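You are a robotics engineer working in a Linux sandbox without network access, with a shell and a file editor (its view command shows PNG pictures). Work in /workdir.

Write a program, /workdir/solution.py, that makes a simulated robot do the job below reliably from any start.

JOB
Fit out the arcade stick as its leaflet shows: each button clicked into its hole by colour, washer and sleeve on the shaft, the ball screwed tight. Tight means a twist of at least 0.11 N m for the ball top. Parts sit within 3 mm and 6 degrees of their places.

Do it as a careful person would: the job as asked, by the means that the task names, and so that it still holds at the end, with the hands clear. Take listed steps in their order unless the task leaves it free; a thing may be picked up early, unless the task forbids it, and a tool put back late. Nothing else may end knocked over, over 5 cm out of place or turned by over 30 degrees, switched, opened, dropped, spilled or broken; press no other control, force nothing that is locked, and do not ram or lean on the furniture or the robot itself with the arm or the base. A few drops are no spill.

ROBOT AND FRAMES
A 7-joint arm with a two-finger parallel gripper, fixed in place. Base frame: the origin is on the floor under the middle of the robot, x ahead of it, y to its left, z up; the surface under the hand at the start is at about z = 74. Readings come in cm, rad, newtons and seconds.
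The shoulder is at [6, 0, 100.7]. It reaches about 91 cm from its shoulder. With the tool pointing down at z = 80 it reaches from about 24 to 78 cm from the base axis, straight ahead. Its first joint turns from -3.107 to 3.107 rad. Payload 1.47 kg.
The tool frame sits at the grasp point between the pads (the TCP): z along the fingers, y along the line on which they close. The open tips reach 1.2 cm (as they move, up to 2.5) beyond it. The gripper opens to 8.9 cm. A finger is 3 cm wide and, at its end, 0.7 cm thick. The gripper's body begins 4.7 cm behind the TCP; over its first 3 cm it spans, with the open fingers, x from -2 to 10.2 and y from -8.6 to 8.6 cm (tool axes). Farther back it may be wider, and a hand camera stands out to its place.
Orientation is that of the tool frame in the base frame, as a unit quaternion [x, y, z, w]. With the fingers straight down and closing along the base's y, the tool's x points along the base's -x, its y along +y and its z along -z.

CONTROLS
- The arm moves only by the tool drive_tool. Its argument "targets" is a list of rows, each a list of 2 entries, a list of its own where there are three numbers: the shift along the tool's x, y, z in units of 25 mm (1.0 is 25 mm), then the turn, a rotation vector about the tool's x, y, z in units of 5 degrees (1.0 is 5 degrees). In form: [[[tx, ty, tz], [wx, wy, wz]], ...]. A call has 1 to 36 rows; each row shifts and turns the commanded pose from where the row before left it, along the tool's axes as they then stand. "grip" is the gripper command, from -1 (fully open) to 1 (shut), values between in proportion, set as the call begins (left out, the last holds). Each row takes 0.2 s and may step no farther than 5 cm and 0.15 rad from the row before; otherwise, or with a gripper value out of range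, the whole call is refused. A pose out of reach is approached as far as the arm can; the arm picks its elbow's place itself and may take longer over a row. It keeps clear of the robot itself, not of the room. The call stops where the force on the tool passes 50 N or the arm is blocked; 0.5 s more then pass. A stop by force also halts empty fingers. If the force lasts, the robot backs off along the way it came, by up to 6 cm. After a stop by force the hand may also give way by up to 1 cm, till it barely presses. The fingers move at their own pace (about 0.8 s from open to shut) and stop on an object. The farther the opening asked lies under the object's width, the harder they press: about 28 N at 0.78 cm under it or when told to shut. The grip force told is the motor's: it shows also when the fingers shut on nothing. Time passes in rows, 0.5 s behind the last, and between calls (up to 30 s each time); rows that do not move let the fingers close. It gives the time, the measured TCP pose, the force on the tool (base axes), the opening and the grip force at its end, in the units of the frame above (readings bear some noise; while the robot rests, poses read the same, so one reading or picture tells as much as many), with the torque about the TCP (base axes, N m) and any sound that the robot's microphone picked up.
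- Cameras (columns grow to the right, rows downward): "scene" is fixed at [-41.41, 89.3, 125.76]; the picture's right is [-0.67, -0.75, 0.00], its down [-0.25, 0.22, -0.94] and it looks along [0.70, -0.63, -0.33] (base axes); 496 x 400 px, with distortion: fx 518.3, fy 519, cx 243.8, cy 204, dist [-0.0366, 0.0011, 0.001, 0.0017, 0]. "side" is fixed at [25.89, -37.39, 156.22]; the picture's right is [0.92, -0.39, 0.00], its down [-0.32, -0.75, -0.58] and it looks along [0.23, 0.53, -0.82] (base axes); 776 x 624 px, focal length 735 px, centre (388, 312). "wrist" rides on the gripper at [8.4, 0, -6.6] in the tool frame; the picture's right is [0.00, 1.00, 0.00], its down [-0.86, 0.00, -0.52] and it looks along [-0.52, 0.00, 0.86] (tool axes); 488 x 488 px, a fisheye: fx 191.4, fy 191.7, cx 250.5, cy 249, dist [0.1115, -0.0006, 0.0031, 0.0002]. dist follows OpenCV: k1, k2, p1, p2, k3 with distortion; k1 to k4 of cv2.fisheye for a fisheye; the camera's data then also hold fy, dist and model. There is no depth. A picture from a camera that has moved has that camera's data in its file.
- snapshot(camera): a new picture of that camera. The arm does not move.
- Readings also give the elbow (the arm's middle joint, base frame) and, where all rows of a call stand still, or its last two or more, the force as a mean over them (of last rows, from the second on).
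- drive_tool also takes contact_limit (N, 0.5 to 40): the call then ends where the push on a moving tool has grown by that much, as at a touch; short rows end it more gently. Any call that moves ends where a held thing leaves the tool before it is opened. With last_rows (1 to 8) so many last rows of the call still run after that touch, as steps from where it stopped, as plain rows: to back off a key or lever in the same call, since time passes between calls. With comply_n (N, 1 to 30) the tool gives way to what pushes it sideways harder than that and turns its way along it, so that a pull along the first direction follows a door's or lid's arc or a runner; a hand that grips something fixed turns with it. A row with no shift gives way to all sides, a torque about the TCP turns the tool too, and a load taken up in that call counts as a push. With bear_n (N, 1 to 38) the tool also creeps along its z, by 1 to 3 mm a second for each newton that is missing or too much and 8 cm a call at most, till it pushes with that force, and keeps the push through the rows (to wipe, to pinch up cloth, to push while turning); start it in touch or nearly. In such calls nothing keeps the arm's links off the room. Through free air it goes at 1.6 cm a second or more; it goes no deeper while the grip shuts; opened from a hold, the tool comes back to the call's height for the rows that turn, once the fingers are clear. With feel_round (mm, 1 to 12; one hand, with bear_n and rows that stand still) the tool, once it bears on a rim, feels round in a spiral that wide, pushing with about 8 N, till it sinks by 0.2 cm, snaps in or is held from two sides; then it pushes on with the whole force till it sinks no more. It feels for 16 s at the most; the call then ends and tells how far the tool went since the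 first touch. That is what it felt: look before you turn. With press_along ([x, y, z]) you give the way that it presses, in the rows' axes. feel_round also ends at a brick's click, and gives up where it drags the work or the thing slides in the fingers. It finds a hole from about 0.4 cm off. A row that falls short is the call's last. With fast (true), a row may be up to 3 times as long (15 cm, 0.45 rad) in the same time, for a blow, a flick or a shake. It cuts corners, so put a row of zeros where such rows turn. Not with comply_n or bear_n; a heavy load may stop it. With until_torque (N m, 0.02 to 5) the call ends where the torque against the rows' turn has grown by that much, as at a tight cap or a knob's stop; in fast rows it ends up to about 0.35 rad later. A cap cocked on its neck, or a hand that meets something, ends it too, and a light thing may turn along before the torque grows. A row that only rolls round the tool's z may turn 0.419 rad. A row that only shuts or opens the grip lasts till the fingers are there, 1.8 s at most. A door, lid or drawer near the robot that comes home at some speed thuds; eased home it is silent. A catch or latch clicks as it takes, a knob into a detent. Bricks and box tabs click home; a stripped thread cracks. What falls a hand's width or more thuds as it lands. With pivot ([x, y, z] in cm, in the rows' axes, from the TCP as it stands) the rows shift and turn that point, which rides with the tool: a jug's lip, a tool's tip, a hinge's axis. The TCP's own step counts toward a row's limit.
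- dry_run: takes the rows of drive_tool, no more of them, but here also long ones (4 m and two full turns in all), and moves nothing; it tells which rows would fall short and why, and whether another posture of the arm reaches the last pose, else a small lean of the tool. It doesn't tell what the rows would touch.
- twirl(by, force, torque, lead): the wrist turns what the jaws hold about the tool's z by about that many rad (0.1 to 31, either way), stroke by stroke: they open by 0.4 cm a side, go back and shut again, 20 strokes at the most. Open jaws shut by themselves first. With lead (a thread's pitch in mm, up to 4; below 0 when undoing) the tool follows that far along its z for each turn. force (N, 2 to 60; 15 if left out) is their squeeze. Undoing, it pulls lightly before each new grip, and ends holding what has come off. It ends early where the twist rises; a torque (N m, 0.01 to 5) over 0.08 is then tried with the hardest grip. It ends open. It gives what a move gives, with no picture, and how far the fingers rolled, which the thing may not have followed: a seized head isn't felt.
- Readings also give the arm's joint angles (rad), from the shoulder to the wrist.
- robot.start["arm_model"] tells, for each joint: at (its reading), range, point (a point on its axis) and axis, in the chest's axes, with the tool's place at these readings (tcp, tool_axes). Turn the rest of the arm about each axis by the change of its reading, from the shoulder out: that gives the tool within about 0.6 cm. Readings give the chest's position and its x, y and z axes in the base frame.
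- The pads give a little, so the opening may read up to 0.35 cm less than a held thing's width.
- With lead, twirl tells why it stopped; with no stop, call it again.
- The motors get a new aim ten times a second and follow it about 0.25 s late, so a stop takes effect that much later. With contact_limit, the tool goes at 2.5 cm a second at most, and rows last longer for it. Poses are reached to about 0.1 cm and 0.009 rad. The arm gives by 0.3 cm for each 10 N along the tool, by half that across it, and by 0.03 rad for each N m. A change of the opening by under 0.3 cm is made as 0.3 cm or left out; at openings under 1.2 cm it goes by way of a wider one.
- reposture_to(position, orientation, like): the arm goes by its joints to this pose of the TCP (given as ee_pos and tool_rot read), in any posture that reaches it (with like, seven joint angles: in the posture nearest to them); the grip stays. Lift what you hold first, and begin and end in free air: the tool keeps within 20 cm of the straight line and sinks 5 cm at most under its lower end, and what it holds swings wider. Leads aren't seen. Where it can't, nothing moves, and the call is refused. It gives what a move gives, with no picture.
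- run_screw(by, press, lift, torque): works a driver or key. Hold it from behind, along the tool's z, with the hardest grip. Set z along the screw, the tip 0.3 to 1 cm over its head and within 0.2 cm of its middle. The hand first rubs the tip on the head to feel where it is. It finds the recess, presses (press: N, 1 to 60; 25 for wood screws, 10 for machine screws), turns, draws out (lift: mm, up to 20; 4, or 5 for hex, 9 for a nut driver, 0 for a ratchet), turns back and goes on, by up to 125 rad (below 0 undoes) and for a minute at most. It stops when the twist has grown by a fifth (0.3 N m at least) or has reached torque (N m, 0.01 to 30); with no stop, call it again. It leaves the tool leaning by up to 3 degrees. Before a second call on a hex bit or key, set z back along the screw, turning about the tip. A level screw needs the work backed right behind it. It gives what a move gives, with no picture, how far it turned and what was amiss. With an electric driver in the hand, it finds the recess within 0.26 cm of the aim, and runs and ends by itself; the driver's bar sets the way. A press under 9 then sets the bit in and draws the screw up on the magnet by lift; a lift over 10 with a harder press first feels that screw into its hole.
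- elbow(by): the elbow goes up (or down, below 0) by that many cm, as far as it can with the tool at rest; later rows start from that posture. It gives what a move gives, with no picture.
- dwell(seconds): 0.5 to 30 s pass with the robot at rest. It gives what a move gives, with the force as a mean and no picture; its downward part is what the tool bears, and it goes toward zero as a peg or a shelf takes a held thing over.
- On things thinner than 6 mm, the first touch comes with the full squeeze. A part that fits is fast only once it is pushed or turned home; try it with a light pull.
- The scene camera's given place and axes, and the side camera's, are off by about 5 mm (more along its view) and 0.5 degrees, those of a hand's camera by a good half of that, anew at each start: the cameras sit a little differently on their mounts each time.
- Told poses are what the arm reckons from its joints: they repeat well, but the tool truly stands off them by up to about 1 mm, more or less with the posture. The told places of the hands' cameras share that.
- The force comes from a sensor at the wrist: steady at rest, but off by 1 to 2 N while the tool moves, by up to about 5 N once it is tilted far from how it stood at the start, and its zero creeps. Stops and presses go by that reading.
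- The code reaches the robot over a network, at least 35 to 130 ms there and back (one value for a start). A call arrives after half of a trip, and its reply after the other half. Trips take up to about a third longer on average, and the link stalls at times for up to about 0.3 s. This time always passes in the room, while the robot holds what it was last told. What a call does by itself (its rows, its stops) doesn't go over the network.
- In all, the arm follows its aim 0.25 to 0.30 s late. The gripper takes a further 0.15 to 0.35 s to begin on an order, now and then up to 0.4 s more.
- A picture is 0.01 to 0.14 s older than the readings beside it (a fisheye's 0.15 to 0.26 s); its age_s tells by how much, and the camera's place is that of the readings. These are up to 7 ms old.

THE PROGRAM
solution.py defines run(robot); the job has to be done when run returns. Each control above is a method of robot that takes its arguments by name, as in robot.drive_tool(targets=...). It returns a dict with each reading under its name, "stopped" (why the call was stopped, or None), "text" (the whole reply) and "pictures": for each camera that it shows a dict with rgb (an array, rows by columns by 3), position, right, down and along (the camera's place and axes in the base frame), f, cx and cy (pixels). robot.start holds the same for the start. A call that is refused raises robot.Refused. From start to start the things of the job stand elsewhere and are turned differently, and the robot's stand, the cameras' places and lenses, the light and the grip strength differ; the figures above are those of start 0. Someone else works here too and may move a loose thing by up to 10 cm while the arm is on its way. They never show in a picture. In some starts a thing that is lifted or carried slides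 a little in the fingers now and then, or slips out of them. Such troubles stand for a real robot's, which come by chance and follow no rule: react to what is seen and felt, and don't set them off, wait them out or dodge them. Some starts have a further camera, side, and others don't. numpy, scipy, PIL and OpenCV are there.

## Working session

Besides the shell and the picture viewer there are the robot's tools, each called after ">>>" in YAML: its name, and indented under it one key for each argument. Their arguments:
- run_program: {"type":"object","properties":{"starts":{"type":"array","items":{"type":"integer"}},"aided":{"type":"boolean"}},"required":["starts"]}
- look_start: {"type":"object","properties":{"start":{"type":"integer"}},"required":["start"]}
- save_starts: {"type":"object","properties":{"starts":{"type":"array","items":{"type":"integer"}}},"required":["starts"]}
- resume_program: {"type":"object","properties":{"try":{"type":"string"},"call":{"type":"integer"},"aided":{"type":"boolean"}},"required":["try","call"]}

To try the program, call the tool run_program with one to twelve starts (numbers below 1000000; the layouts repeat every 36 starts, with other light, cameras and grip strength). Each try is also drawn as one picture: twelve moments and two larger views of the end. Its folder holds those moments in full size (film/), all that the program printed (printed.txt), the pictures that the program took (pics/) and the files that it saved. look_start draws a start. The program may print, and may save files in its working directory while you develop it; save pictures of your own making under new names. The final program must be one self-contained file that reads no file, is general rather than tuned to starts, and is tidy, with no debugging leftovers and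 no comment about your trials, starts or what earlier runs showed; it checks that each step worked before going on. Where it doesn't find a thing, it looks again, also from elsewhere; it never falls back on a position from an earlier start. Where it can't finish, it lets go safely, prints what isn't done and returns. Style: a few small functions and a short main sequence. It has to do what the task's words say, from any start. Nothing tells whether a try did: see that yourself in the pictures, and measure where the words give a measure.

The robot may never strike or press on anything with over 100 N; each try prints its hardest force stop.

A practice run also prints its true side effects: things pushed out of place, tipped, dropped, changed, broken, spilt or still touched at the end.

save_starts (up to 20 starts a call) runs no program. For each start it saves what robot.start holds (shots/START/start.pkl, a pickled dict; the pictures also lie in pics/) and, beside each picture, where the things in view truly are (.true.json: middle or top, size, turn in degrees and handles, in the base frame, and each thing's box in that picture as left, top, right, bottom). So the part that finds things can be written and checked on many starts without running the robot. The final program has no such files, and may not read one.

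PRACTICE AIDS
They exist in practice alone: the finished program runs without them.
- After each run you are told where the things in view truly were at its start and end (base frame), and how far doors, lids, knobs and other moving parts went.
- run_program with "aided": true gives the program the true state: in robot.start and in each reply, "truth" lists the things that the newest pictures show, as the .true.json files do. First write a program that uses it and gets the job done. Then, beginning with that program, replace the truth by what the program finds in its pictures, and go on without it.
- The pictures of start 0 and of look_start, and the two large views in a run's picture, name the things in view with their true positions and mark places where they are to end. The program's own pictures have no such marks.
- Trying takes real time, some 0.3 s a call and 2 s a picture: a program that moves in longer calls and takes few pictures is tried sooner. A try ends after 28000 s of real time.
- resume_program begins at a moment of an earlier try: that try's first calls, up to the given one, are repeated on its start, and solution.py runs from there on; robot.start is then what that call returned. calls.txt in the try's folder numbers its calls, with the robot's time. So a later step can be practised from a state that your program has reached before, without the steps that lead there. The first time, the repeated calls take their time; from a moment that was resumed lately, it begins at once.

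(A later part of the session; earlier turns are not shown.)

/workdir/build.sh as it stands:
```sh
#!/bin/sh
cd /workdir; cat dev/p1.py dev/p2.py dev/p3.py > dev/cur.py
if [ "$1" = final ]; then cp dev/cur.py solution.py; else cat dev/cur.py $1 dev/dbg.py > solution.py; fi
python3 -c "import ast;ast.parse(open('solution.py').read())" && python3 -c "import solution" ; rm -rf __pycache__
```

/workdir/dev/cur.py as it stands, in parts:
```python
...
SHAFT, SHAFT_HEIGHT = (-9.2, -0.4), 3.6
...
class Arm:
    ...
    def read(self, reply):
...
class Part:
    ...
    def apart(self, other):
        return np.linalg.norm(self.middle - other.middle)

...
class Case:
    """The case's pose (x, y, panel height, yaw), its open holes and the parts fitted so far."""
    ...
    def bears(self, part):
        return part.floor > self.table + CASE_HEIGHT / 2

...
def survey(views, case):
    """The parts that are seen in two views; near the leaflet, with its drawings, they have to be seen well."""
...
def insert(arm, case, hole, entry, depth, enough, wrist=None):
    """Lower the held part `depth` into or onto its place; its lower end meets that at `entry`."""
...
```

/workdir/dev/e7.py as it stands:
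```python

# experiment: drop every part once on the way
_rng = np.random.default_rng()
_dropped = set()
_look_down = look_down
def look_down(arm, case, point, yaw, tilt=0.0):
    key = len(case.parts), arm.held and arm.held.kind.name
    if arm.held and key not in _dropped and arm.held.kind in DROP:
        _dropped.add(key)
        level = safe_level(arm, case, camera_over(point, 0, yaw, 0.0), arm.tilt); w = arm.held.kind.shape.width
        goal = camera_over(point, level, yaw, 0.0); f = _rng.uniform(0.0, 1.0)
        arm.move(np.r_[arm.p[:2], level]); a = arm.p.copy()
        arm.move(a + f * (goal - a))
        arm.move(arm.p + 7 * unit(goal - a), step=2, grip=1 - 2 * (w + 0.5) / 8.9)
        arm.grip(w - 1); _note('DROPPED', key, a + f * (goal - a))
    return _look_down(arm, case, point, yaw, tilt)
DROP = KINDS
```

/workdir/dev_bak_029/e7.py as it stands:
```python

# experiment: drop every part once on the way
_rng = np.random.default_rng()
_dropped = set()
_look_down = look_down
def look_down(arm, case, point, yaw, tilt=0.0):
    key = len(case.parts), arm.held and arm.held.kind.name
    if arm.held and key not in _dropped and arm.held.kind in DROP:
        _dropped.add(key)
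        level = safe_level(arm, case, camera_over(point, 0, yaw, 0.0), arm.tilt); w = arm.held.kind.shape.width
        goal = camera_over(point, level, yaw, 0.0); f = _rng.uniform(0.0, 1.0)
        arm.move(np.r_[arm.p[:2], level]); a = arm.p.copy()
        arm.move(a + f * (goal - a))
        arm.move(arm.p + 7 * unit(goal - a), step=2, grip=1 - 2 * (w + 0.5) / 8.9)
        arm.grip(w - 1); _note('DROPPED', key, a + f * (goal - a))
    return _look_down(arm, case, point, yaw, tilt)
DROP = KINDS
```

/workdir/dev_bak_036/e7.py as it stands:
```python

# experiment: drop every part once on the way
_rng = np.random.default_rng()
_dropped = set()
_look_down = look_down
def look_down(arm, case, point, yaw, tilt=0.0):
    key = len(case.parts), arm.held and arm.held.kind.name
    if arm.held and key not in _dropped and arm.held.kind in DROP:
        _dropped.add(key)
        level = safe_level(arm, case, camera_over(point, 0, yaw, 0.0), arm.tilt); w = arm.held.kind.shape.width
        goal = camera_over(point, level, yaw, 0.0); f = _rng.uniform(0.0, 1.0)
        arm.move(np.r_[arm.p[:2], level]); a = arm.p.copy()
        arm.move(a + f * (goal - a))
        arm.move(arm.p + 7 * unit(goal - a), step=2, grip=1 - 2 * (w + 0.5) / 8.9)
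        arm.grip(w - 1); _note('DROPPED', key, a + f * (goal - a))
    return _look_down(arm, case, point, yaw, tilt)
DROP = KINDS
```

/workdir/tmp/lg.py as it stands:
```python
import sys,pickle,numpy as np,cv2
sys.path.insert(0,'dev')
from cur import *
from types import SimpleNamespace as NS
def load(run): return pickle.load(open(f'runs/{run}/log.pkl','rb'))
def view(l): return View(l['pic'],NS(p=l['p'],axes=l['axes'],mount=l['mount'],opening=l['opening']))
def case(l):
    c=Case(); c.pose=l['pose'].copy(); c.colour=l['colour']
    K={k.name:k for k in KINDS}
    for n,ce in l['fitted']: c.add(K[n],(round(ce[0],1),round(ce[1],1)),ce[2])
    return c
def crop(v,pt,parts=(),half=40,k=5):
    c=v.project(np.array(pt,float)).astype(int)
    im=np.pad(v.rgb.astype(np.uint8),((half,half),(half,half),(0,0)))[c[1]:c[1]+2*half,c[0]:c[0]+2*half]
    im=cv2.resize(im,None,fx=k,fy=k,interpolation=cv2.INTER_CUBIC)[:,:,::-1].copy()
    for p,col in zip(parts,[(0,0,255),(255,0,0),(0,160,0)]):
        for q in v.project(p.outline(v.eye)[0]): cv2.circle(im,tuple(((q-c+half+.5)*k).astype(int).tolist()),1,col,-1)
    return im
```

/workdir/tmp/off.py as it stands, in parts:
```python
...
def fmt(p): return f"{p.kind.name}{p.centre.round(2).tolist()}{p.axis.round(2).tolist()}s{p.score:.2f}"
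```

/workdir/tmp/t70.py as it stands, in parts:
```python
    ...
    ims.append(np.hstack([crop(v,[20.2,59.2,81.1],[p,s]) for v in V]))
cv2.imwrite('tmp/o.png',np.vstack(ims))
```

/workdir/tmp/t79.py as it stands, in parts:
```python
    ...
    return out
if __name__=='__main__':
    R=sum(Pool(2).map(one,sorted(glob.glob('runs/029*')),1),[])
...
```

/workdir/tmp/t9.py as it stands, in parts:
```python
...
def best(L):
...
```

```bash
cd /workdir; grep -v "  case v" runs/039_start143/notes.txt | cut -c1-170 | grep -v settled | head -30; echo; grep -v "  case v" runs/040_start117/notes.txt | cut -c1-170 | head -50
```

```text
  509.0 #19 survey v5  25
  531.8 #27 inspect v7 white button[20.78, 58.94, 81.11][0.99, -0.14, 0.1]s0.77 grasp rel-1.47 t0.12
  542.2 #36 seen_in_hand v8 white button[-0.06, -0.02, 1.84][1.0, -0.0, 0.03]s0.85
  544.9 #38 pick v8  white button[-0.03, -0.02, 1.91][1.0, 0.0, 0.03]s0.77 2.67
  544.9 #38 placing_pose v8 grasp rel1.65 t0.10130807988398782
  556.5 #42     fetch/set_down/move/drive [34.57, 56.43, 82.99] open 2.67 F [0.1, 0.0, 0.4] None stopped in row 10: the force on the tool changed by as much as was asked;
  559.2 #44 set_down v8 white button[34.33, 56.51, 81.11][-0.92, 0.38, 0.07]s2.00
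  570.4 #53 inspect v10 white button[34.46, 56.52, 81.11][-0.92, 0.37, 0.13]s0.71 grasp rel1.65 t-0.24
  577.9 #59 seen_in_hand v11 white button[0.04, 0.06, 1.84][0.93, 0.0, -0.37]s0.77
  580.6 #61 pick v11  white button[0.04, 0.06, 2.01][0.93, 0.0, -0.37]s0.71 2.67
  580.6 #61 placing_pose v11 grasp rel-0.93 t1.1936588102576813
  594.5 #67     fetch/set_down/move/drive [11.22, 57.85, 82.63] open 2.67 F [-0.8, -0.4, 1.5] None stopped in row 9: the force on the tool changed by as much as was asked
  597.3 #69 set_down v11 white button[12.94, 58.78, 81.84][-0.0, -0.0, 1.0]s2.00
  609.4 #79 inspect v13 white button[12.69, 58.77, 81.84][0.0, 0.0, 1.0]s0.88 grasp rel-1.65 t0
  616.4 #85 seen_in_hand v14 white button[-0.06, -0.07, 1.88][0.0, 0.0, -1.0]s0.79
  619.0 #87 pick v14  white button[-0.03, -0.07, 1.97][0.0, 0.0, -1.0]s0.88 2.67
  619.0 #87 fetch v14 
  619.0 #87 placing_pose v14 grasp rel-1.65 t0.004570671751417768
  621.4 #90 seen_in_hand v15 white button[-0.08, -0.04, 1.81][0.01, 0.0, -1.0]s0.87
  630.1 #95     fit_button/insert/move/drive [27.98, 63.24, 83.11] open 2.67 F [0.5, 0.8, 0.6] None stopped in row 7: the force on the tool changed by as much as was aske
  630.1 #95 insert v15  [-0.03, -0.01, -0.7] F [0.5, 0.8, 0.6]
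  639.0 #100     fit_button/press/move/drive [28.05, 63.33, 83.15] open 0.0 F [-0.4, -0.7, 1.5] snap stopped in row 12: the force on the tool changed by as much as was as
  654.3 #110 inspect v17 dust washer[5.12, 71.58, 75.24][0.0, 0.0, 1.0]s0.91 grasp rel-0.75 t0.12
  661.1 #116 seen_in_hand v18 dust washer[-0.25, -0.02, 1.96][0.12, -0.0, -0.99]s0.93
  664.4 #118 pick v18  dust washer[-0.24, -0.02, 2.05][0.13, 0.0, -0.99]s0.91 3.75
  664.4 #118 fetch v18 
  664.4 #118 placing_pose v18 grasp rel-0.75 t0.12538561399306444
  670.4 #122 seen_in_hand v19 dust washer[-0.26, -0.0, 1.95][0.12, 0.0, -0.99]s1.00
  681.4 #128 insert v19  [-0.05, -0.04, -2.88] F [0.0, 0.0, 0.2]
  687.7 #134 confirm v20 dust washer[17.38, 63.29, 79.94][-0.0, -0.0, 1.0]s0.96

  548.4 #19 survey v5  8
  571.3 #27 settled v7 shaft sleeve[47.87, 32.95, 75.04][0.87, 0.49, -0.0]s0.63
  571.3 #27 inspect v7 shaft sleeve[47.87, 32.95, 75.04][0.87, 0.49, -0.0]s0.63 grasp rel-0.16 t-0.5
  576.1 #30     fetch/pick/move/drive [47.78, 32.93, 77.89] open 2.24 F [0.1, -0.3, 1.8] None stopped in row 4: the force on the tool changed by as much as was asked; the
  577.1 #31 pick RAISED something is in the way to the shaft sleeve open 2.24 [49.07, 33.54, 80.42]
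  577.1 #31 fetch RAISED something is in the way to the shaft sleeve open 2.24 [49.07, 33.54, 80.42]
  594.4 #51 survey v13  9
  620.2 #59 settled v15 shaft sleeve[45.03, 37.03, 75.04][1.0, 0.0, 0.0]s0.00
  620.2 #59 inspect RAISED the shaft sleeve is not there at a closer look open 2.24 [43.69, 37.07, 80.38]
  620.2 #59 fetch RAISED the shaft sleeve is not there at a closer look open 2.24 [43.69, 37.07, 80.38]
  640.7 #79 survey v21  7
  663.5 #87 settled v23 shaft sleeve[47.91, 32.94, 75.04][0.84, 0.54, -0.0]s0.63
  663.5 #87 inspect v23 shaft sleeve[47.91, 32.94, 75.04][0.84, 0.54, -0.0]s0.63 grasp rel-0.09 t-0.5
  675.1 #92 lift_out v23   2.4
  675.1 #92 placing_pose v23 grasp rel1.50 t0.0070331321150436605
  684.4 #96     fetch/set_down/move/drive [37.0, 7.4, 83.13] open 2.4 F [0.4, -0.3, 1.0] None stopped in row 9: the force on the tool changed by as much as was asked; the
  687.0 #98 set_down v23 shaft sleeve[36.97, 7.39, 80.94][-0.0, -0.0, 1.0]s2.00
  698.9 #108 settled v25 shaft sleeve[36.99, 7.37, 80.44][0.99, 0.13, 0.0]s0.58
  698.9 #108 inspect v25 shaft sleeve[36.99, 7.37, 80.44][0.99, 0.13, 0.0]s0.58 grasp rel-0.09 t-0.5
  704.7 #114 seen_in_hand v26 shaft sleeve[-0.25, 0.02, 2.79][0.88, 0.0, -0.48]s0.92
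  707.2 #116 pick v26  shaft sleeve[-0.25, 0.02, 2.9][0.88, 0.0, -0.48]s0.58 1.32
  707.2 #116 fetch v26 
  707.2 #116 placing_pose v26 grasp rel-0.95 t1.070150475776819
  711.3 #120 seen_in_hand v27 shaft sleeve[-0.24, 0.03, 2.88][0.88, 0.0, -0.48]s0.90
  719.1 #125     fit_sleeve/insert/move/drive [40.66, 20.99, 85.16] open 1.28 F [0.2, -0.2, 0.1] None stopped in row 12: the force on the tool changed by as much as was a
  739.5 #126 insert v27  [-0.05, 0.03, -3.38] F [0.7, -2.9, 1.0]
  746.8 #132 confirm v28 shaft sleeve[42.7, 20.03, 80.96][0.0, -0.0, 1.0]s0.87
  757.7 #140 settled v30 ball top[37.48, 36.98, 75.79][-0.0, 0.0, 1.0]s0.97
  757.7 #140 inspect v30 ball top[37.48, 36.98, 75.79][-0.0, 0.0, 1.0]s0.97 grasp rel-1.65 t0
  764.7 #146 seen_in_hand v31 ball top[0.03, 0.05, 1.54][-0.0, -0.0, -1.0]s0.88
  767.1 #148 pick v31  ball top[0.02, 0.05, 1.65][-0.0, 0.0, -1.0]s0.97 3.35
  767.1 #148 fetch v31 
  767.1 #148 placing_pose v31 grasp rel2.40 t-0.0007614570591167978
  775.7 #152 seen_in_hand v32 ball top[0.01, -0.06, 1.59][-0.0, -0.0, -1.0]s0.91
  781.6 #156     fit_ball/insert/move/drive [42.85, 19.99, 86.15] open 3.35 F [0.9, 0.1, 0.4] None stopped in row 6: the force on the tool changed by as much as was asked
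  781.6 #156 insert v32  [-0.03, 0.06, -0.29] F [0.9, 0.1, 0.4]
  935.4 #159     run/persist/install/fit_ball [42.79, 20.03, 85.56] open 5.0 F [0.8, -0.4, 0.2] None the twist at the wrist rose to the torque asked for 0.72
  939.3 #163 confirm v33 ball top[42.75, 19.96, 83.92][-0.0, 0.0, 1.0]s0.97
```

```bash
cd /workdir; sed 's/^DROP = KINDS/DROP = [RED, YELLOW, GREEN, BLUE, WHITE, SHAFT_SLEEVE]/' dev/e7.py > dev/e16.py; ./build.sh dev/e16.py
```

```text
(no output)
```

>>> run_program:
  starts: [1,5,14,20,26,35]

```text
start 1: the program ran to its end; ended at 1111 s after 677 calls; force stops 0; side effects: none; picture: runs/041_start1/film.png
truly, at the start (base frame, cm): arcade stick case middle [48.5, 8.8, 78.7], turned 93.0 degrees; dust washer middle [49.2, 32.0, 75.3], turned -90.0 degrees; shaft sleeve middle [57.3, 34.3, 75.6], turned 96.0 degrees; red arcade button middle [49.9, -23.8, 75.8], turned -92.0 degrees; yellow arcade button middle [37.3, -16.6, 75.8], turned -92.0 degrees; green arcade button middle [43.5, -23.6, 75.8], turned -92.0 degrees; blue arcade button middle [56.5, -17.1, 75.8], turned -92.0 degrees; blue arcade button middle [37.1, -23.4, 75.8], turned -92.0 degrees; green arcade button middle [50.1, -17.0, 75.8], turned -92.0 degrees; red arcade button middle [43.7, -16.8, 75.8], turned -92.0 degrees; yellow arcade button middle [56.3, -23.9, 75.8], turned -92.0 degrees; small white button middle [36.4, 32.0, 75.8], turned -90.0 degrees; ball top middle [42.6, 32.0, 76.0], turned -90.0 degrees; lever tray middle [46.0, 32.0, 74.6], turned -90.0 degrees; duster middle [70.5, 35.8, 76.1], its own corners [[67.3, 32.1, 74.1], [74.0, 26.9, 74.1], [65.4, 30.6, 74.1], [77.3, 39.4, 74.1]], 18% lying open
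truly, at the end (base frame, cm): arcade stick case middle [48.5, 8.8, 78.7], turned 93.0 degrees; dust washer middle [49.2, 32.0, 75.3], turned -90.0 degrees; shaft sleeve middle [57.3, 34.3, 75.6], turned 96.0 degrees; red arcade button middle [47.6, 7.9, 79.3], turned 42.0 degrees; yellow arcade button middle [52.5, 6.8, 81.2], turned -148.0 degrees; green arcade button middle [45.7, 15.4, 79.3], turned -38.0 degrees; blue arcade button middle [46.1, 19.2, 79.3], turned -42.0 degrees; blue arcade button middle [41.7, -1.4, 81.4], turned -95.0 degrees; green arcade button middle [49.3, -10.6, 75.4], turned -102.0 degrees; red arcade button middle [43.7, -16.8, 75.8], turned -92.0 degrees; yellow arcade button middle [46.0, 11.6, 79.3], turned -50.0 degrees; small white button middle [36.4, 32.0, 75.8], turned -90.0 degrees; ball top middle [42.6, 32.0, 76.0], turned -90.0 degrees; button tray middle [46.8, -20.3, 74.5], turned -92.0 degrees; leaflet middle [75.0, -7.8, 87.3], turned -84.0 degrees; lever tray middle [46.0, 32.0, 74.6], turned -90.0 degrees
Trying again: the red button was lost.
Trying again: the yellow button was lost.
Trying again: the green button was lost.
Trying again: the blue button was lost.
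Trying again: the blue button was lost.
Trying again: the blue button was missed.
Trying again: the blue button was missed.
Trying again: the blue button was missed.
Trying again: the blue button was missed.
Trying again: the blue button was missed.
Trying again: the blue button was missed.
Trying again: the way is blocked.
Trying again: the way is blocked.
Trying again: the way is blocked.
Trying again: the way is blocked.
Stopped: the way is blocked. Not fitted: blue button, green button, red button, yellow button, white button, dust washer, shaft sleeve, ball top.

start 5: the program ran to its end; ended at 1760 s after 1065 calls; force stops 0; side effects: none; picture: runs/041_start5/film.png
truly, at the start (base frame, cm): arcade stick case middle [50.3, 13.4, 78.7], turned -87.0 degrees; dust washer middle [49.2, 37.0, 75.3], turned -90.0 degrees; shaft sleeve middle [54.7, 44.6, 75.2], turned 29.0 degrees; red arcade button middle [48.9, -17.3, 75.8], turned -98.0 degrees; yellow arcade button middle [37.3, -8.7, 75.8], turned -98.0 degrees; green arcade button middle [42.6, -16.4, 75.8], turned -98.0 degrees; blue arcade button middle [56.3, -11.5, 75.8], turned -98.0 degrees; blue arcade button middle [36.3, -15.4, 75.8], turned -98.0 degrees; green arcade button middle [49.9, -10.6, 75.8], turned -98.0 degrees; red arcade button middle [43.6, -9.6, 75.8], turned -98.0 degrees; yellow arcade button middle [55.3, -18.2, 75.8], turned -98.0 degrees; small white button middle [36.4, 37.0, 75.8], turned -90.0 degrees; ball top middle [42.6, 37.0, 76.0], turned -90.0 degrees; button tray middle [46.3, -13.5, 74.5], turned -98.0 degrees; leaflet middle [79.3, 6.3, 87.3], turned -107.0 degrees; lever tray middle [46.0, 37.0, 74.6], turned -90.0 degrees
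truly, at the end (base frame, cm): arcade stick case middle [50.3, 13.4, 78.7], turned -87.0 degrees; dust washer middle [49.2, 37.0, 75.3], turned -90.0 degrees; shaft sleeve middle [54.7, 44.6, 75.2], turned 29.0 degrees; red arcade button middle [51.2, 14.2, 79.3], turned -104.0 degrees; yellow arcade button middle [52.8, 10.5, 79.3], turned -70.0 degrees; green arcade button middle [53.0, 6.7, 79.3], turned -79.0 degrees; blue arcade button middle [47.3, 14.0, 79.3], turned 176.0 degrees; blue arcade button middle [52.6, 2.9, 79.3], turned -71.0 degrees; green arcade button middle [48.8, 10.3, 79.3], turned 1.0 degrees; red arcade button middle [50.6, -46.3, 75.6], turned 13.0 degrees; yellow arcade button middle [51.4, -3.7, 75.4], turned 83.0 degrees; small white button middle [36.4, 37.0, 75.8], turned -90.0 degrees; ball top middle [42.6, 37.0, 76.0], turned -90.0 degrees; lever tray middle [46.0, 37.0, 74.6], turned -90.0 degrees; duster middle [70.5, 40.8, 76.1], its own corners [[67.3, 37.1, 74.1], [74.0, 31.9, 74.1], [65.4, 35.6, 74.1], [77.3, 44.4, 74.1]], 18% lying open
Trying again: the red button was lost.
Trying again: the yellow button was lost.
Trying again: the green button was lost.
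Trying again: something is in the way to the green button.
Trying again: the blue button was lost.
Trying again: something is in the way to the blue button.
Trying again: the blue button is not there at a closer look.
Trying again: the way is blocked.
Trying again: the blue button was lost.
Trying again: the green button was lost.
Trying again: the red button was lost.
Trying again: the red button is not there at a closer look.
Trying again: the red button is not there at a closer look.
Trying again: the red button is not there at a closer look.
Trying again: the red button is not there at a closer look.
Trying again: the red button is not there at a closer look.
Trying again: the red button is not there at a closer look.
Trying again: the red button is not there at a closer look.
Trying again: the red button is not there at a closer look.
Trying again: the red button is not there at a closer look.
Trying again: the red button is not there at a closer look.
Stopped: the red button is not there at a closer look. Not fitted: red button, yellow button, white button, dust washer, shaft sleeve, ball top.

start 14: the program ran to its end; ended at 1474 s after 946 calls; force stops 0; side effects: ar button1 on the floor; picture: runs/041_start14/film.png
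truly, at the start (base frame, cm): arcade stick case middle [48.5, 22.9, 78.7], turned -87.0 degrees; dust washer middle [49.2, 47.0, 75.3], turned -90.0 degrees; shaft sleeve middle [53.3, 44.1, 75.6], turned 171.0 degrees; red arcade button middle [50.4, -7.5, 75.8], turned -91.0 degrees; yellow arcade button middle [37.7, -0.6, 75.8], turned -91.0 degrees; green arcade button middle [44.0, -7.5, 75.8], turned -91.0 degrees; blue arcade button middle [56.9, -0.8, 75.8], turned -91.0 degrees; blue arcade button middle [37.6, -7.4, 75.8], turned -91.0 degrees; green arcade button middle [50.5, -0.7, 75.8], turned -91.0 degrees; red arcade button middle [44.1, -0.7, 75.8], turned -91.0 degrees; yellow arcade button middle [56.8, -7.6, 75.8], turned -91.0 degrees; small white button middle [36.4, 47.0, 75.8], turned -90.0 degrees; ball top middle [42.6, 47.0, 76.0], turned -90.0 degrees; button tray middle [47.3, -4.1, 74.5], turned -91.0 degrees; leaflet middle [78.5, 18.5, 87.3], turned -78.0 degrees; battery cell middle [56.3, -24.4, 74.9], turned -90.0 degrees
truly, at the end (base frame, cm): arcade stick case middle [48.5, 22.9, 78.7], turned -87.0 degrees; dust washer middle [49.2, 47.0, 75.3], turned -90.0 degrees; shaft sleeve middle [53.3, 44.1, 75.6], turned 171.0 degrees; red arcade button middle [47.2, 16.1, 79.3], turned 157.0 degrees; yellow arcade button middle [27.0, -25.1, 1.4], turned 95.0 degrees; green arcade button middle [51.2, 16.3, 79.3], turned -59.0 degrees; blue arcade button middle [50.7, 12.4, 79.3], turned -77.0 degrees; blue arcade button middle [45.4, 23.6, 79.3], turned -150.0 degrees; green arcade button middle [47.0, 19.9, 79.3], turned -108.0 degrees; red arcade button middle [49.4, 23.8, 79.3], turned -60.0 degrees; yellow arcade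 button middle [51.0, 20.1, 79.3], turned -58.0 degrees; small white button middle [36.4, 47.0, 75.8], turned -90.0 degrees; ball top middle [42.6, 47.0, 76.0], turned -90.0 degrees; button tray middle [47.3, -4.1, 74.5], turned -91.0 degrees; battery cell middle [56.3, -24.4, 74.9], turned -90.0 degrees; battery cell middle [60.3, -24.4, 74.9], turned -90.0 degrees
Trying again: the red button was lost.
Trying again: the yellow button was lost.
Trying again: the green button was lost.
Trying again: the blue button was lost.
Trying again: the blue button was lost.
Trying again: the green button was lost.
Trying again: the red button is not there at a closer look.
Trying again: the red button is not there at a closer look.
Trying again: the red button is not there at a closer look.
Trying again: the red button is not there at a closer look.
Trying again: the red button was lost.
Stopped: no yellow button was found. Not fitted: yellow button, white button, dust washer, shaft sleeve, ball top.

start 20: the program ran to its end; ended at 1097 s after 683 calls; force stops 0; side effects: none; picture: runs/041_start20/film.png
truly, at the start (base frame, cm): arcade stick case middle [48.0, 16.9, 78.7], turned -99.0 degrees; dust washer middle [49.2, 42.0, 75.3], turned -90.0 degrees; shaft sleeve middle [53.8, 49.3, 74.6], turned -147.0 degrees; red arcade button middle [49.6, -14.1, 75.8], turned -86.0 degrees; yellow arcade button middle [36.4, -8.3, 75.8], turned -86.0 degrees; green arcade button middle [43.3, -14.6, 75.8], turned -86.0 degrees; blue arcade button middle [55.5, -6.8, 75.8], turned -86.0 degrees; blue arcade button middle [36.9, -15.0, 75.8], turned -86.0 degrees; green arcade button middle [49.1, -7.3, 75.8], turned -86.0 degrees; red arcade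 button middle [42.7, -7.8, 75.8], turned -86.0 degrees; yellow arcade button middle [56.0, -13.6, 75.8], turned -86.0 degrees; small white button middle [36.4, 42.0, 75.8], turned -90.0 degrees; ball top middle [42.6, 42.0, 76.0], turned -90.0 degrees; lever tray middle [46.0, 42.0, 74.6], turned -90.0 degrees; leaflet middle [76.6, 13.2, 87.3], turned -90.0 degrees
truly, at the end (base frame, cm): arcade stick case middle [48.0, 16.9, 78.7], turned -99.0 degrees; dust washer middle [49.2, 42.0, 75.3], turned -90.0 degrees; shaft sleeve middle [53.8, 49.3, 74.6], turned -147.0 degrees; red arcade button middle [48.8, -14.5, 75.8], turned -84.0 degrees; yellow arcade button middle [49.9, 13.6, 79.3], turned -78.0 degrees; green arcade button middle [49.3, 9.8, 79.3], turned -53.0 degrees; blue arcade button middle [45.1, 18.2, 79.3], turned 100.0 degrees; blue arcade button middle [48.1, 6.2, 79.3], turned -50.0 degrees; green arcade button middle [49.0, 10.2, 82.2], turned -89.0 degrees; red arcade button middle [49.1, 17.6, 79.3], turned -180.0 degrees; yellow arcade button middle [56.3, -14.0, 75.8], turned -90.0 degrees; small white button middle [36.4, 42.0, 75.8], turned -90.0 degrees; ball top middle [42.6, 42.0, 76.0], turned -90.0 degrees; lever tray middle [46.0, 42.0, 74.6], turned -90.0 degrees; duster middle [70.5, 45.8, 76.1], its own corners [[67.3, 42.1, 74.1], [74.0, 36.9, 74.1], [65.4, 40.6, 74.1], [77.3, 49.4, 74.1]], 18% lying open
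Trying again: the red button was lost.
Trying again: the yellow button was lost.
Trying again: the green button was lost.
Trying again: the blue button was lost.
Trying again: the blue button was lost.
Trying again: the blue button was missed.
Trying again: something is in the way to the blue button.
Trying again: the blue button is not there at a closer look.
Trying again: the green button was lost.
Stopped: no green button was found. Not fitted: green button, red button, yellow button, white button, dust washer, shaft sleeve, ball top.

start 26: the program ran to its end; ended at 1360 s after 809 calls; force stops 0; side effects: none; picture: runs/041_start26/film.png
truly, at the start (base frame, cm): arcade stick case middle [49.6, 14.5, 78.7], turned -90.0 degrees; dust washer middle [49.2, 37.0, 75.3], turned -90.0 degrees; shaft sleeve middle [56.6, 40.8, 75.6], turned -23.0 degrees; red arcade button middle [49.6, -19.4, 75.8], turned -87.0 degrees; yellow arcade button middle [36.5, -13.2, 75.8], turned -87.0 degrees; green arcade button middle [43.2, -19.7, 75.8], turned -87.0 degrees; blue arcade button middle [55.6, -12.3, 75.8], turned -87.0 degrees; blue arcade button middle [36.8, -20.0, 75.8], turned -87.0 degrees; green arcade button middle [49.2, -12.6, 75.8], turned -87.0 degrees; red arcade button middle [42.8, -12.9, 75.8], turned -87.0 degrees; yellow arcade button middle [56.0, -19.1, 75.8], turned -87.0 degrees; small white button middle [36.4, 37.0, 75.8], turned -90.0 degrees; ball top middle [42.6, 37.0, 76.0], turned -90.0 degrees; lever tray middle [46.0, 37.0, 74.6], turned -90.0 degrees; leaflet middle [79.0, 6.9, 87.3], turned -95.0 degrees
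truly, at the end (base frame, cm): arcade stick case middle [43.6, 14.1, 78.7], turned -90.0 degrees; dust washer middle [49.2, 37.0, 75.3], turned -90.0 degrees; shaft sleeve middle [56.6, 40.8, 75.6], turned -23.0 degrees; red arcade button middle [44.6, 14.9, 79.3], turned -41.0 degrees; yellow arcade button middle [46.0, 11.1, 79.3], turned -28.0 degrees; green arcade button middle [66.7, -3.9, 75.6], turned -24.0 degrees; blue arcade button middle [55.2, -12.2, 75.8], turned -90.0 degrees; blue arcade button middle [36.8, -20.0, 75.8], turned -87.0 degrees; green arcade button middle [55.9, -15.8, 76.0], turned -80.0 degrees; red arcade button middle [45.4, 3.8, 80.6], turned 30.0 degrees; yellow arcade button middle [55.8, -19.0, 75.8], turned -86.0 degrees; small white button middle [36.4, 37.0, 75.8], turned -90.0 degrees; ball top middle [42.6, 37.0, 76.0], turned -90.0 degrees; button tray middle [46.2, -16.1, 74.5], turned -87.0 degrees; battery cell middle [56.3, -34.4, 74.9], turned -90.0 degrees; rumble motor middle [67.1, -31.8, 75.4], turned -90.0 degrees
Trying again: the red button was lost.
Trying again: the yellow button was lost.
Trying again: the green button was lost.
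Trying again: the part slipped out.
Trying again: something is in the way to the green button.
Trying again: the green button was missed.
Trying again: something is in the way to the green button.
Trying again: something is in the way to the green button.
Trying again: something is in the way to the green button.
Trying again: something is in the way to the green button.
Trying again: the green button is not there at a closer look.
Trying again: something is in the way to the green button.
Trying again: the green button was missed.
Stopped: something is in the way to the green button. Not fitted: green button, blue button, blue button, green button, red button, yellow button, white button, dust washer, shaft sleeve, ball top.

start 35: the program ran to its end; ended at 2596 s after 1600 calls; force stops 0; side effects: none; picture: runs/041_start35/film.png
truly, at the start (base frame, cm): arcade stick case middle [24.1, 57.0, 78.7], turned -46.0 degrees; dust washer middle [5.1, 71.6, 75.3], turned -45.0 degrees; shaft sleeve middle [14.4, 74.7, 75.6], turned -90.0 degrees; red arcade button middle [44.4, 32.5, 75.8], turned -42.0 degrees; yellow arcade button middle [30.8, 27.5, 75.8], turned -42.0 degrees; green arcade button middle [40.1, 27.7, 75.8], turned -42.0 degrees; blue arcade button middle [43.5, 41.8, 75.8], turned -42.0 degrees; blue arcade button middle [35.9, 23.0, 75.8], turned -42.0 degrees; green arcade button middle [39.3, 37.0, 75.8], turned -42.0 degrees; red arcade button middle [35.0, 32.3, 75.8], turned -42.0 degrees; yellow arcade button middle [48.6, 37.3, 75.8], turned -42.0 degrees; small white button middle [-4.0, 62.5, 75.8], turned -45.0 degrees; ball top middle [0.4, 66.9, 76.0], turned -45.0 degrees; button tray middle [39.7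, 32.4, 74.5], turned -42.0 degrees; battery cell middle [60.6, 26.1, 74.9], turned -45.0 degrees; battery cell middle [63.4, 28.9, 74.9], turned -45.0 degrees
truly, at the end (base frame, cm): arcade stick case middle [24.1, 57.0, 78.7], turned -46.0 degrees; dust washer middle [17.4, 63.2, 79.9], turned -58.0 degrees; shaft sleeve middle [17.4, 63.3, 81.2], turned -166.0 degrees; red arcade button middle [24.2, 58.2, 79.3], turned -45.0 degrees; yellow arcade button middle [29.9, 47.8, 79.3], turned -63.0 degrees; green arcade button middle [25.0, 53.7, 79.3], turned -12.0 degrees; blue arcade button middle [21.4, 55.4, 79.3], turned 79.0 degrees; blue arcade button middle [32.8, 50.6, 79.3], turned -17.0 degrees; green arcade button middle [30.5, 53.7, 79.3], turned -37.0 degrees; red arcade button middle [27.7, 51.0, 79.3], turned -36.0 degrees; yellow arcade button middle [27.9, 56.5, 79.3], turned -15.0 degrees; small white button middle [28.0, 63.3, 79.3], turned -148.0 degrees; ball top middle [17.4, 63.3, 84.1], turned -62.0 degrees; lever tray middle [2.8, 69.3, 74.6], turned -45.0 degrees; leaflet middle [50.0, 69.3, 87.3], turned -41.0 degrees; duster middle [17.5, 89.3, 76.1], its own corners [[17.9, 84.4, 74.1], [26.3, 85.4, 74.1], [17.6, 82.1, 74.1], [19.8, 96.6, 74.1]], 18% lying open
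Trying again: the red button was lost.
Trying again: the yellow button was lost.
Trying again: the green button was lost.
Trying again: the blue button was lost.
Trying again: the blue button was lost.
Trying again: the green button was lost.
Trying again: the green button was missed.
Trying again: the green button was missed.
Trying again: the green button is not where it was.
Trying again: the red button was lost.
Trying again: the red button is not there at a closer look.
Trying again: the yellow button was lost.
Trying again: the white button was lost.
Trying again: the way is blocked.
Trying again: the way is blocked.
Trying again: the way is blocked.
Trying again: the way is blocked.
Trying again: the way is blocked.
Trying again: the shaft sleeve was lost.
The arcade stick is fitted out.
```

```bash
cd /workdir; f(){ grep -v "  case v\|settled\|seen_in_hand\|placing_pose\|fetch RAISED\|fetch v\|press/move\|insert/move" runs/$1/notes.txt | sed 's/None stopped in row.*//; s/button//g' | cut -c1-175; }; f 041_start1 | awk '/DROPPED/{n++} n>=5' | head -40; echo; f 041_start35 | awk '/DROPPED \(8/{n=1} n' | head -34
```

```text
  651.6 #410 DROPPED (4, 'blue ') [46.65, 12.14, 85.68]
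  653.9 #413 insert RAISED the blue  was lost open 2.35 [48.0, 18.05, 85.69]
  675.0 #433 survey v83  281
  705.5 #440 inspect v85 blue [49.34, 15.19, 81.87][0.0, 0.0, 1.0]s0.53 grasp rel-1.65 t0
  713.4 #444     pick/grip/rest/drive [49.56, 15.3, 84.29] open 2.16 F [-0.4, 0.9, 5.0] 
  715.1 #445 pick RAISED the blue  was missed open 4.24 [49.55, 15.3, 84.31]
  735.5 #465 survey v91  171
  763.6 #472 inspect v93 blue [50.05, 15.84, 81.33][0.62, 0.47, 0.63]s0.54 grasp rel0.31 t0
  774.9 #479 pick RAISED the blue  was missed open 4.21 [50.02, 15.91, 83.39]
  794.3 #499 survey v99  197
  822.6 #506 inspect v101 blue [48.96, 15.11, 81.55][-0.68, -0.42, 0.6]s0.63 grasp rel0.22 t0.12
  834.2 #513 pick RAISED the blue  was missed open 4.21 [48.81, 15.0, 83.55]
  854.4 #533 survey v107  266
  882.0 #540 inspect v109 blue [49.66, 15.36, 81.87][0.0, -0.0, 1.0]s0.61 grasp rel1.50 t0
  889.8 #545 pick RAISED the blue  was missed open 4.24 [49.61, 15.4, 84.03]
  908.4 #565 survey v115  294
  943.6 #575 inspect v117 blue [49.46, 15.37, 80.55][0.0, 0.0, -1.0]s0.53 grasp rel1.97 t0.8
  951.6 #580 pick RAISED the blue  was missed open 4.16 [49.99, 14.65, 82.7]
  974.2 #602 survey v123  196
 1000.6 #609 inspect v125 blue [49.93, 15.75, 81.67][0.65, 0.34, 0.68]s0.51 grasp rel0.14 t-0.5
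 1014.0 #616 pick RAISED the blue  was missed open 4.21 [50.71, 16.19, 83.4]
 1033.3 #636 survey v131  193
 1059.2 #644 inspect v133 blue [49.05, 16.11, 81.45][-0.33, 0.94, -0.03]s0.48 grasp rel1.56 t0.36
 1076.3 #655 pick v134  blue [-0.02, -0.04, 2.35][0.93, 0.0, 0.38]s0.48 2.65
 1082.4 #658     set_down/travel/move/drive [42.6, -1.71, 84.97] open 2.65 F [-1.0, 1.0, 0.6] 
 1082.4 #658 set_down RAISED the way is blocked open 2.65 [42.6, -1.71, 84.97]
 1087.0 #661     set_down/travel/move/drive [42.63, -1.59, 84.97] open 2.65 F [-0.7, 0.6, 1.2] 
 1087.0 #661 set_down RAISED the way is blocked open 2.65 [42.63, -1.59, 84.97]
 1091.9 #664     set_down/travel/move/drive [42.57, -1.77, 84.95] open 2.65 F [-0.7, 0.5, 0.8] 
 1091.9 #664 set_down RAISED the way is blocked open 2.65 [42.57, -1.77, 84.95]
 1096.5 #667     set_down/travel/move/drive [42.55, -1.67, 84.95] open 2.65 F [-0.8, 0.7, 1.1] 
 1096.5 #667 set_down RAISED the way is blocked open 2.65 [42.55, -1.67, 84.95]
 1101.3 #670     set_down/travel/move/drive [42.62, -1.7, 84.96] open 2.65 F [-0.6, 0.8, 0.8] 
 1101.3 #670 set_down RAISED the way is blocked open 2.65 [42.62, -1.7, 84.96]
 1105.9 #673     set_down/travel/move/drive [42.5, -1.77, 84.97] open 2.65 F [-0.3, 0.6, 0.8] 
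 1105.9 #673 set_down RAISED the way is blocked open 2.65 [42.5, -1.77, 84.97]
 1106.9 #674     run/withdraw/move/drive [42.49, -1.78, 84.97] open 2.65 F [-0.5, 0.6, 0.5] 

 1425.3 #927 DROPPED (8, 'white ') [26.19, 59.13, 88.31]
 1427.7 #930 insert RAISED the white  was lost open 1.66 [35.46, 58.11, 85.68]
 1449.0 #950 survey v180  19
 1476.8 #969 survey v186  37
 1494.8 #971    SHORT travel/cross/move/drive [29.93, 67.41, 87.33] [1.169, 1.257, 0.361, 0.347, -0.344, 1.557, 0.524] nrow 13 (row 13: the arm is stretched; short by 0.5 cm a
 1495.7 #972    SHORT travel/unwind/move/drive [29.82, 67.25, 89.1] [1.169, 1.203, 0.312, 0.393, -0.293, 1.555, 0.518] nrow 1 (row 1: the arm is stretched; short by 1.0 cm and
 1500.5 #974 unwind v186  [1.129, -0.084, 0.099, 2.164, 0.007, 1.061, 0.457]
 1504.0 #975    SHORT travel/cross/move/drive [29.62, 67.52, 87.05] [1.227, 1.278, 0.051, 0.3, -0.051, 1.562, 0.475] nrow 10 (row 10: the arm is stretched; short by 0.5 cm and
 1504.8 #976    SHORT travel/unwind/move/drive [29.62, 67.3, 87.77] [1.223, 1.164, 0.04, 0.487, -0.04, 1.492, 0.475] nrow 1 (row 1: the arm is stretched; short by 2.0 cm and 0
 1508.3 #978 unwind v186  [1.19, -0.089, 0.044, 2.169, 0.002, 1.059, 0.464]
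 1508.3 #978 lift_out RAISED the way is blocked open 4.67 [20.56, 41.47, 95.74]
 1525.4 #997 survey v192  15
 1552.8 #1016 survey v198  16
 1580.3 #1035 survey v204  18
 1606.8 #1054 survey v210  30
 1625.1 #1056    SHORT travel/cross/move/drive [30.02, 67.46, 87.19] [1.269, 1.236, -0.209, 0.379, 0.194, 1.531, 0.422] nrow 13 (row 13: the arm is stretched; short by 0.6 cm 
 1626.0 #1057    SHORT travel/unwind/move/drive [30.02, 67.35, 88.19] [1.271, 1.192, -0.194, 0.429, 0.178, 1.518, 0.429] nrow 1 (row 1: the arm is stretched; short by 1.9 cm a
 1630.2 #1059 unwind v210  [1.279, -0.089, -0.049, 2.169, -0.007, 1.056, 0.469]
 1633.0 #1060    SHORT travel/cross/move/drive [29.59, 67.46, 86.82] [1.223, 1.237, 0.056, 0.379, -0.054, 1.531, 0.482] nrow 10 (row 10: the arm is stretched; short by 0.6 cm 
 1634.6 #1061    SHORT travel/unwind/move/drive [29.57, 67.26, 88.66] [1.222, 1.19, 0.056, 0.415, -0.052, 1.536, 0.48] nrow 1 (row 1: the arm is stretched; short by 1.0 cm and
 1639.0 #1063 unwind v210  [1.19, -0.086, 0.042, 2.166, 0.003, 1.059, 0.468]
 1639.0 #1063 lift_out RAISED the way is blocked open 4.64 [20.58, 41.58, 95.73]
 1656.7 #1082 survey v216  15
 1684.4 #1101 survey v222  16
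 1712.2 #1120 survey v228  19
 1741.9 #1139 survey v234  29
 1759.6 #1141    SHORT travel/cross/move/drive [30.04, 67.43, 87.32] [1.269, 1.237, -0.218, 0.372, 0.206, 1.536, 0.424] nrow 13 (row 13: the arm is stretched; short by 0.6 cm 
 1760.4 #1142    SHORT travel/unwind/move/drive [29.94, 67.32, 88.14] [1.269, 1.201, -0.194, 0.414, 0.182, 1.529, 0.424] nrow 1 (row 1: the arm is stretched; short by 1.9 cm a
 1764.6 #1144 unwind v234  [1.21, -0.089, 0.019, 2.169, 0.002, 1.058, 0.459]
 1767.3 #1145    SHORT travel/cross/move/drive [29.68, 67.51, 87.12] [1.229, 1.253, 0.03, 0.342, -0.028, 1.545, 0.471] nrow 10 (row 10: the arm is stretched; short by 0.6 cm a
 1768.1 #1146    SHORT travel/unwind/move/drive [29.66, 67.36, 87.84] [1.227, 1.213, 0.028, 0.394, -0.026, 1.536, 0.471] nrow 1 (row 1: the arm is stretched; short by 1.9 cm a
 1771.9 #1148 unwind v234  [1.19, -0.086, 0.04, 2.164, 0.005, 1.065, 0.463]
 1771.9 #1148 lift_out RAISED the way is blocked open 4.74 [20.59, 41.47, 95.76]
 1790.8 #1167 survey v240  16
```

```bash
cd /workdir; f(){ grep -v "  case v\|settled\|seen_in_hand\|placing_pose\|fetch RAISED\|fetch v\|press/move\|insert/move\|SHORT" runs/$1/notes.txt | sed 's/None stopped in row.*//; s/button//g' | cut -c1-150; }; grep "set_down/travel" runs/041_start1/notes.txt | head -2; f 041_start35 | awk '/1790.8/{n=1} n' | grep -v "survey\|unwind" | head -8; echo; f 041_start26 | awk '/DROPPED/{n++} n>=3' | grep -v survey | head -24; cat > tmp/t80.py <<'E'
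from off import *
def show(items,half=60,k=3,cols=4):
    ims=[]
    for run,i,pt in items:
        L=load(run); v=view(L[i]); im=crop(v,pt,(),half,k); cv2.putText(im,f'{run[4:]} v{i}',(2,12),0,.45,(255,255,255),1); ims.append(im)
    ims+=[0*ims[0]]*(-len(ims)%cols)
    cv2.imwrite('tmp/o.png',np.vstack([np.hstack(ims[i:i+cols]) for i in range(0,len(ims),cols)]))
if __name__=='__main__':
    show([('041_start1',i,(49.4,15.3,81.5)) for i in (84,85,92,93,100,101,132,133)])
E
python3 -c "
import sys; sys.path.insert(0,'tmp'); exec(open('tmp/t80.py').read())"
```

```text
 1082.4 #658     set_down/travel/move/drive [42.6, -1.71, 84.97] open 2.65 F [-1.0, 1.0, 0.6] None stopped in row 9: the force on the tool changed by as much as was asked; the commanded pose now lies on the row's line, as far along as the tool got 
 1087.0 #661     set_down/travel/move/drive [42.63, -1.59, 84.97] open 2.65 F [-0.7, 0.6, 1.2] None stopped in row 9: the force on the tool changed by as much as was asked; the commanded pose now lies on the row's line, as far along as the tool got 
 1906.0 #1233 lift_out RAISED the way is blocked open 4.74 [20.5, 41.63, 95.71]
 2039.3 #1318 lift_out RAISED the way is blocked open 4.74 [20.52, 41.55, 95.72]
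 2161.9 #1398 lift_out v306   3.04
 2174.9 #1405     fetch/set_down/move/drive [13.18, 58.61, 82.56] open 3.01 F [0.1, 1.3, 0.9] 
 2177.5 #1407 set_down v306 white [13.02, 58.67, 81.8][0.0, -0.0, 1.0]s2.00
 2191.9 #1417 inspect v308 white [12.73, 58.98, 81.07][-0.81, 0.57, 0.11]s0.78 grasp rel1.05 t-0.5
 2201.2 #1425 pick v309  white [0.01, 0.03, 2.02][0.82, 0.0, -0.57]s0.78 2.69
 2210.3 #1429     fetch/set_down/move/drive [23.75, 66.72, 83.03] open 2.69 F [0.2, 0.8, 1.3] 

  326.4 #214 DROPPED (2, 'green ') [49.14, -12.04, 85.62]
  328.6 #217 insert RAISED the green  was lost open 2.27 [46.96, 1.19, 85.68]
  410.4 #263 inspect v57 green [43.19, -19.64, 76.47][0.0, 0.0, 1.0]s0.84 grasp rel1.65 t0
  419.4 #271 pick v58  green [-0.02, 0.01, 1.98][-0.0, 0.0, -1.0]s0.84 3.28
  425.0 #276     travel/cross/move/drive [46.24, 5.76, 85.83] open 2.3 F [0.0, -0.3, 0.5] 
  425.0 #276 insert RAISED the part slipped out open 2.3 [46.24, 5.76, 85.83]
  510.3 #323 inspect v73 green [56.78, -15.79, 76.05][0.98, 0.2, 0.08]s0.67 grasp rel0.49 t-0.5
  519.7 #327     fetch/pick/move/drive [58.44, -15.45, 79.13] open 4.21 F [0.3, -0.2, 0.9] 
  520.5 #328 pick RAISED something is in the way to the green  open 4.21 [59.3, -15.26, 80.9]
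  604.6 #375 inspect v87 green [56.13, -16.09, 76.47][-0.0, -0.0, 1.0]s0.54 grasp rel1.65 t0
  611.9 #380 pick RAISED the green  was missed open 4.21 [56.11, -16.08, 78.51]
  695.0 #427 inspect v101 green [56.23, -16.56, 76.26][0.24, -0.73, 0.64]s0.54 grasp rel-0.94 t0
  698.3 #429     fetch/pick/move/drive [56.27, -16.59, 79.09] open 4.21 F [0.4, -0.3, 0.5] 
  699.1 #430 pick RAISED something is in the way to the green  open 4.21 [56.13, -16.51, 81.73]
  705.0 #433 unwind v101  [-0.354, -0.087, 0.037, 2.166, -0.002, 1.063, 0.937]
  787.7 #481 inspect v115 green [55.84, -15.26, 76.05][-0.25, 0.97, -0.03]s0.57 grasp rel-1.05 t0.8
  789.4 #482     fetch/pick/move/drive [55.0, -12.46, 79.51] open 4.25 F [0.4, -0.2, 0.4] 
  790.3 #483 pick RAISED something is in the way to the green  open 4.25 [54.85, -11.45, 79.85]
  873.3 #532 inspect v129 green [56.91, -15.87, 76.05][0.98, 0.14, 0.12]s0.67 grasp rel0.45 t0.24
  880.9 #536     fetch/pick/move/drive [56.1, -15.95, 80.04] open 4.25 F [0.4, -0.2, 0.5] 
  881.7 #537 pick RAISED something is in the way to the green  open 4.25 [55.41, -16.14, 81.26]
  969.5 #586 inspect v143 green [56.83, -15.86, 76.05][0.99, 0.12, 0.08]s0.70 grasp rel0.42 t-0.5
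  984.0 #593     fetch/pick/move/drive [58.4, -15.68, 78.84] open 4.21 F [-0.1, -0.1, 0.8] 
  984.8 #594 pick RAISED something is in the way to the green  open 4.21 [59.42, -15.59, 80.87]
```

View /workdir/tmp/o.png

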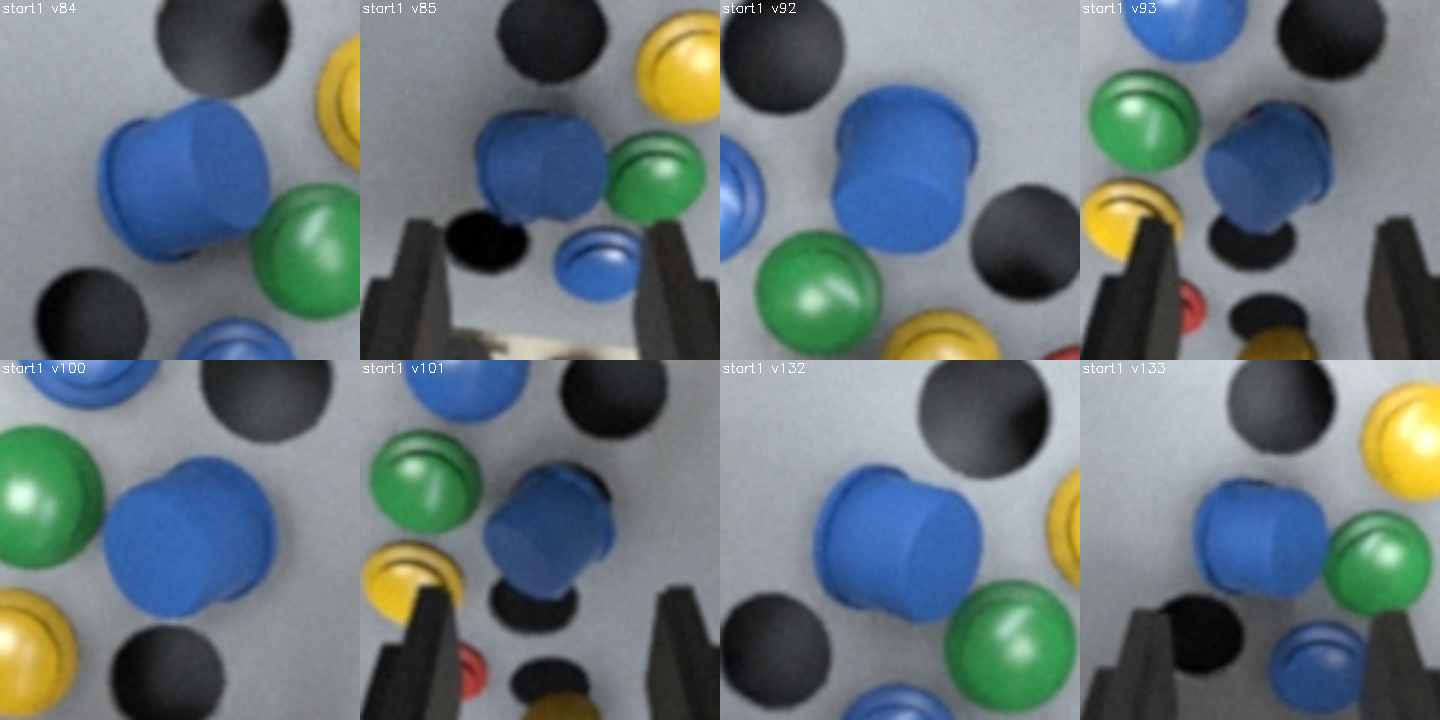

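```bash
cd /workdir; cat > tmp/t81.py <<'E'
from off import *
from t80 import show
import re
L=load('041_start20'); N=open('runs/041_start20/notes.txt').read()
S=[int(x) for x in re.findall(r'survey v(\d+)',N)][-4:]; print(S)
items=[]
for i in S:
    js=sorted(range(i-5,i+1),key=lambda j:np.linalg.norm(view(L[j]).eye[:2]-[49,10.2]))[:2]
    items+=[('041_start20',j,(49,10.2,82)) for j in js]
show(items,40,4,8//2)
def holds(self,part):
    local=self.local(part.middle)
    return local[2]>0 and np.linalg.norm(local[:2]-SHAFT)<1.1
Case.holds=holds
for i in S:
    c=case(L[i]); P=sorted([p for p in survey([view(L[j]) for j in range(i-5,i+1)],c) if c.bears(p)],key=lambda p:-p.score); best=[]
    for p in P:
        if all(p.apart(q)>1 or q.kind is not p.kind or abs(p.lean-q.lean)>.3 for q in best): best.append(p)
    print(i); [print('  ',fmt(p),c.local(p.middle).round(1)) for p in best[:6]]
E
python3 -c "
import sys; sys.path.insert(0,'tmp'); exec(open('tmp/t81.py').read())"
```

```text
[127, 133, 139, 145]Traceback (most recent call last):
  File "<string>", line 2, in <module>
    import sys; sys.path.insert(0,'tmp'); exec(open('tmp/t81.py').read())
                                          ~~~~^^^^^^^^^^^^^^^^^^^^^^^^^^^
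  File "<string>", line 10, in <module>
  File "/workdir/tmp/t80.py", line 5, in show
    L=load(run); v=view(L[i]); im=crop(v,pt,(),half,k); cv2.putText(im,f'{run[4:]} v{i}',(2,12),0,.45,(255,255,255),1); ims.append(im)
                                  ~~~~^^^^^^^^^^^^^^^^
  File "/workdir/tmp/lg.py", line 15, in crop
    im=cv2.resize(im,None,fx=k,fy=k,interpolation=cv2.INTER_CUBIC)[:,:,::-1].copy()
       ~~~~~~~~~~^^^^^^^^^^^^^^^^^^^^^^^^^^^^^^^^^^^^^^^^^^^^^^^^^
cv2.error: OpenCV(4.12.0) /io/opencv/modules/imgproc/src/resize.cpp:4208: error: (-215:Assertion failed) !ssize.empty() in function 'resize'
```

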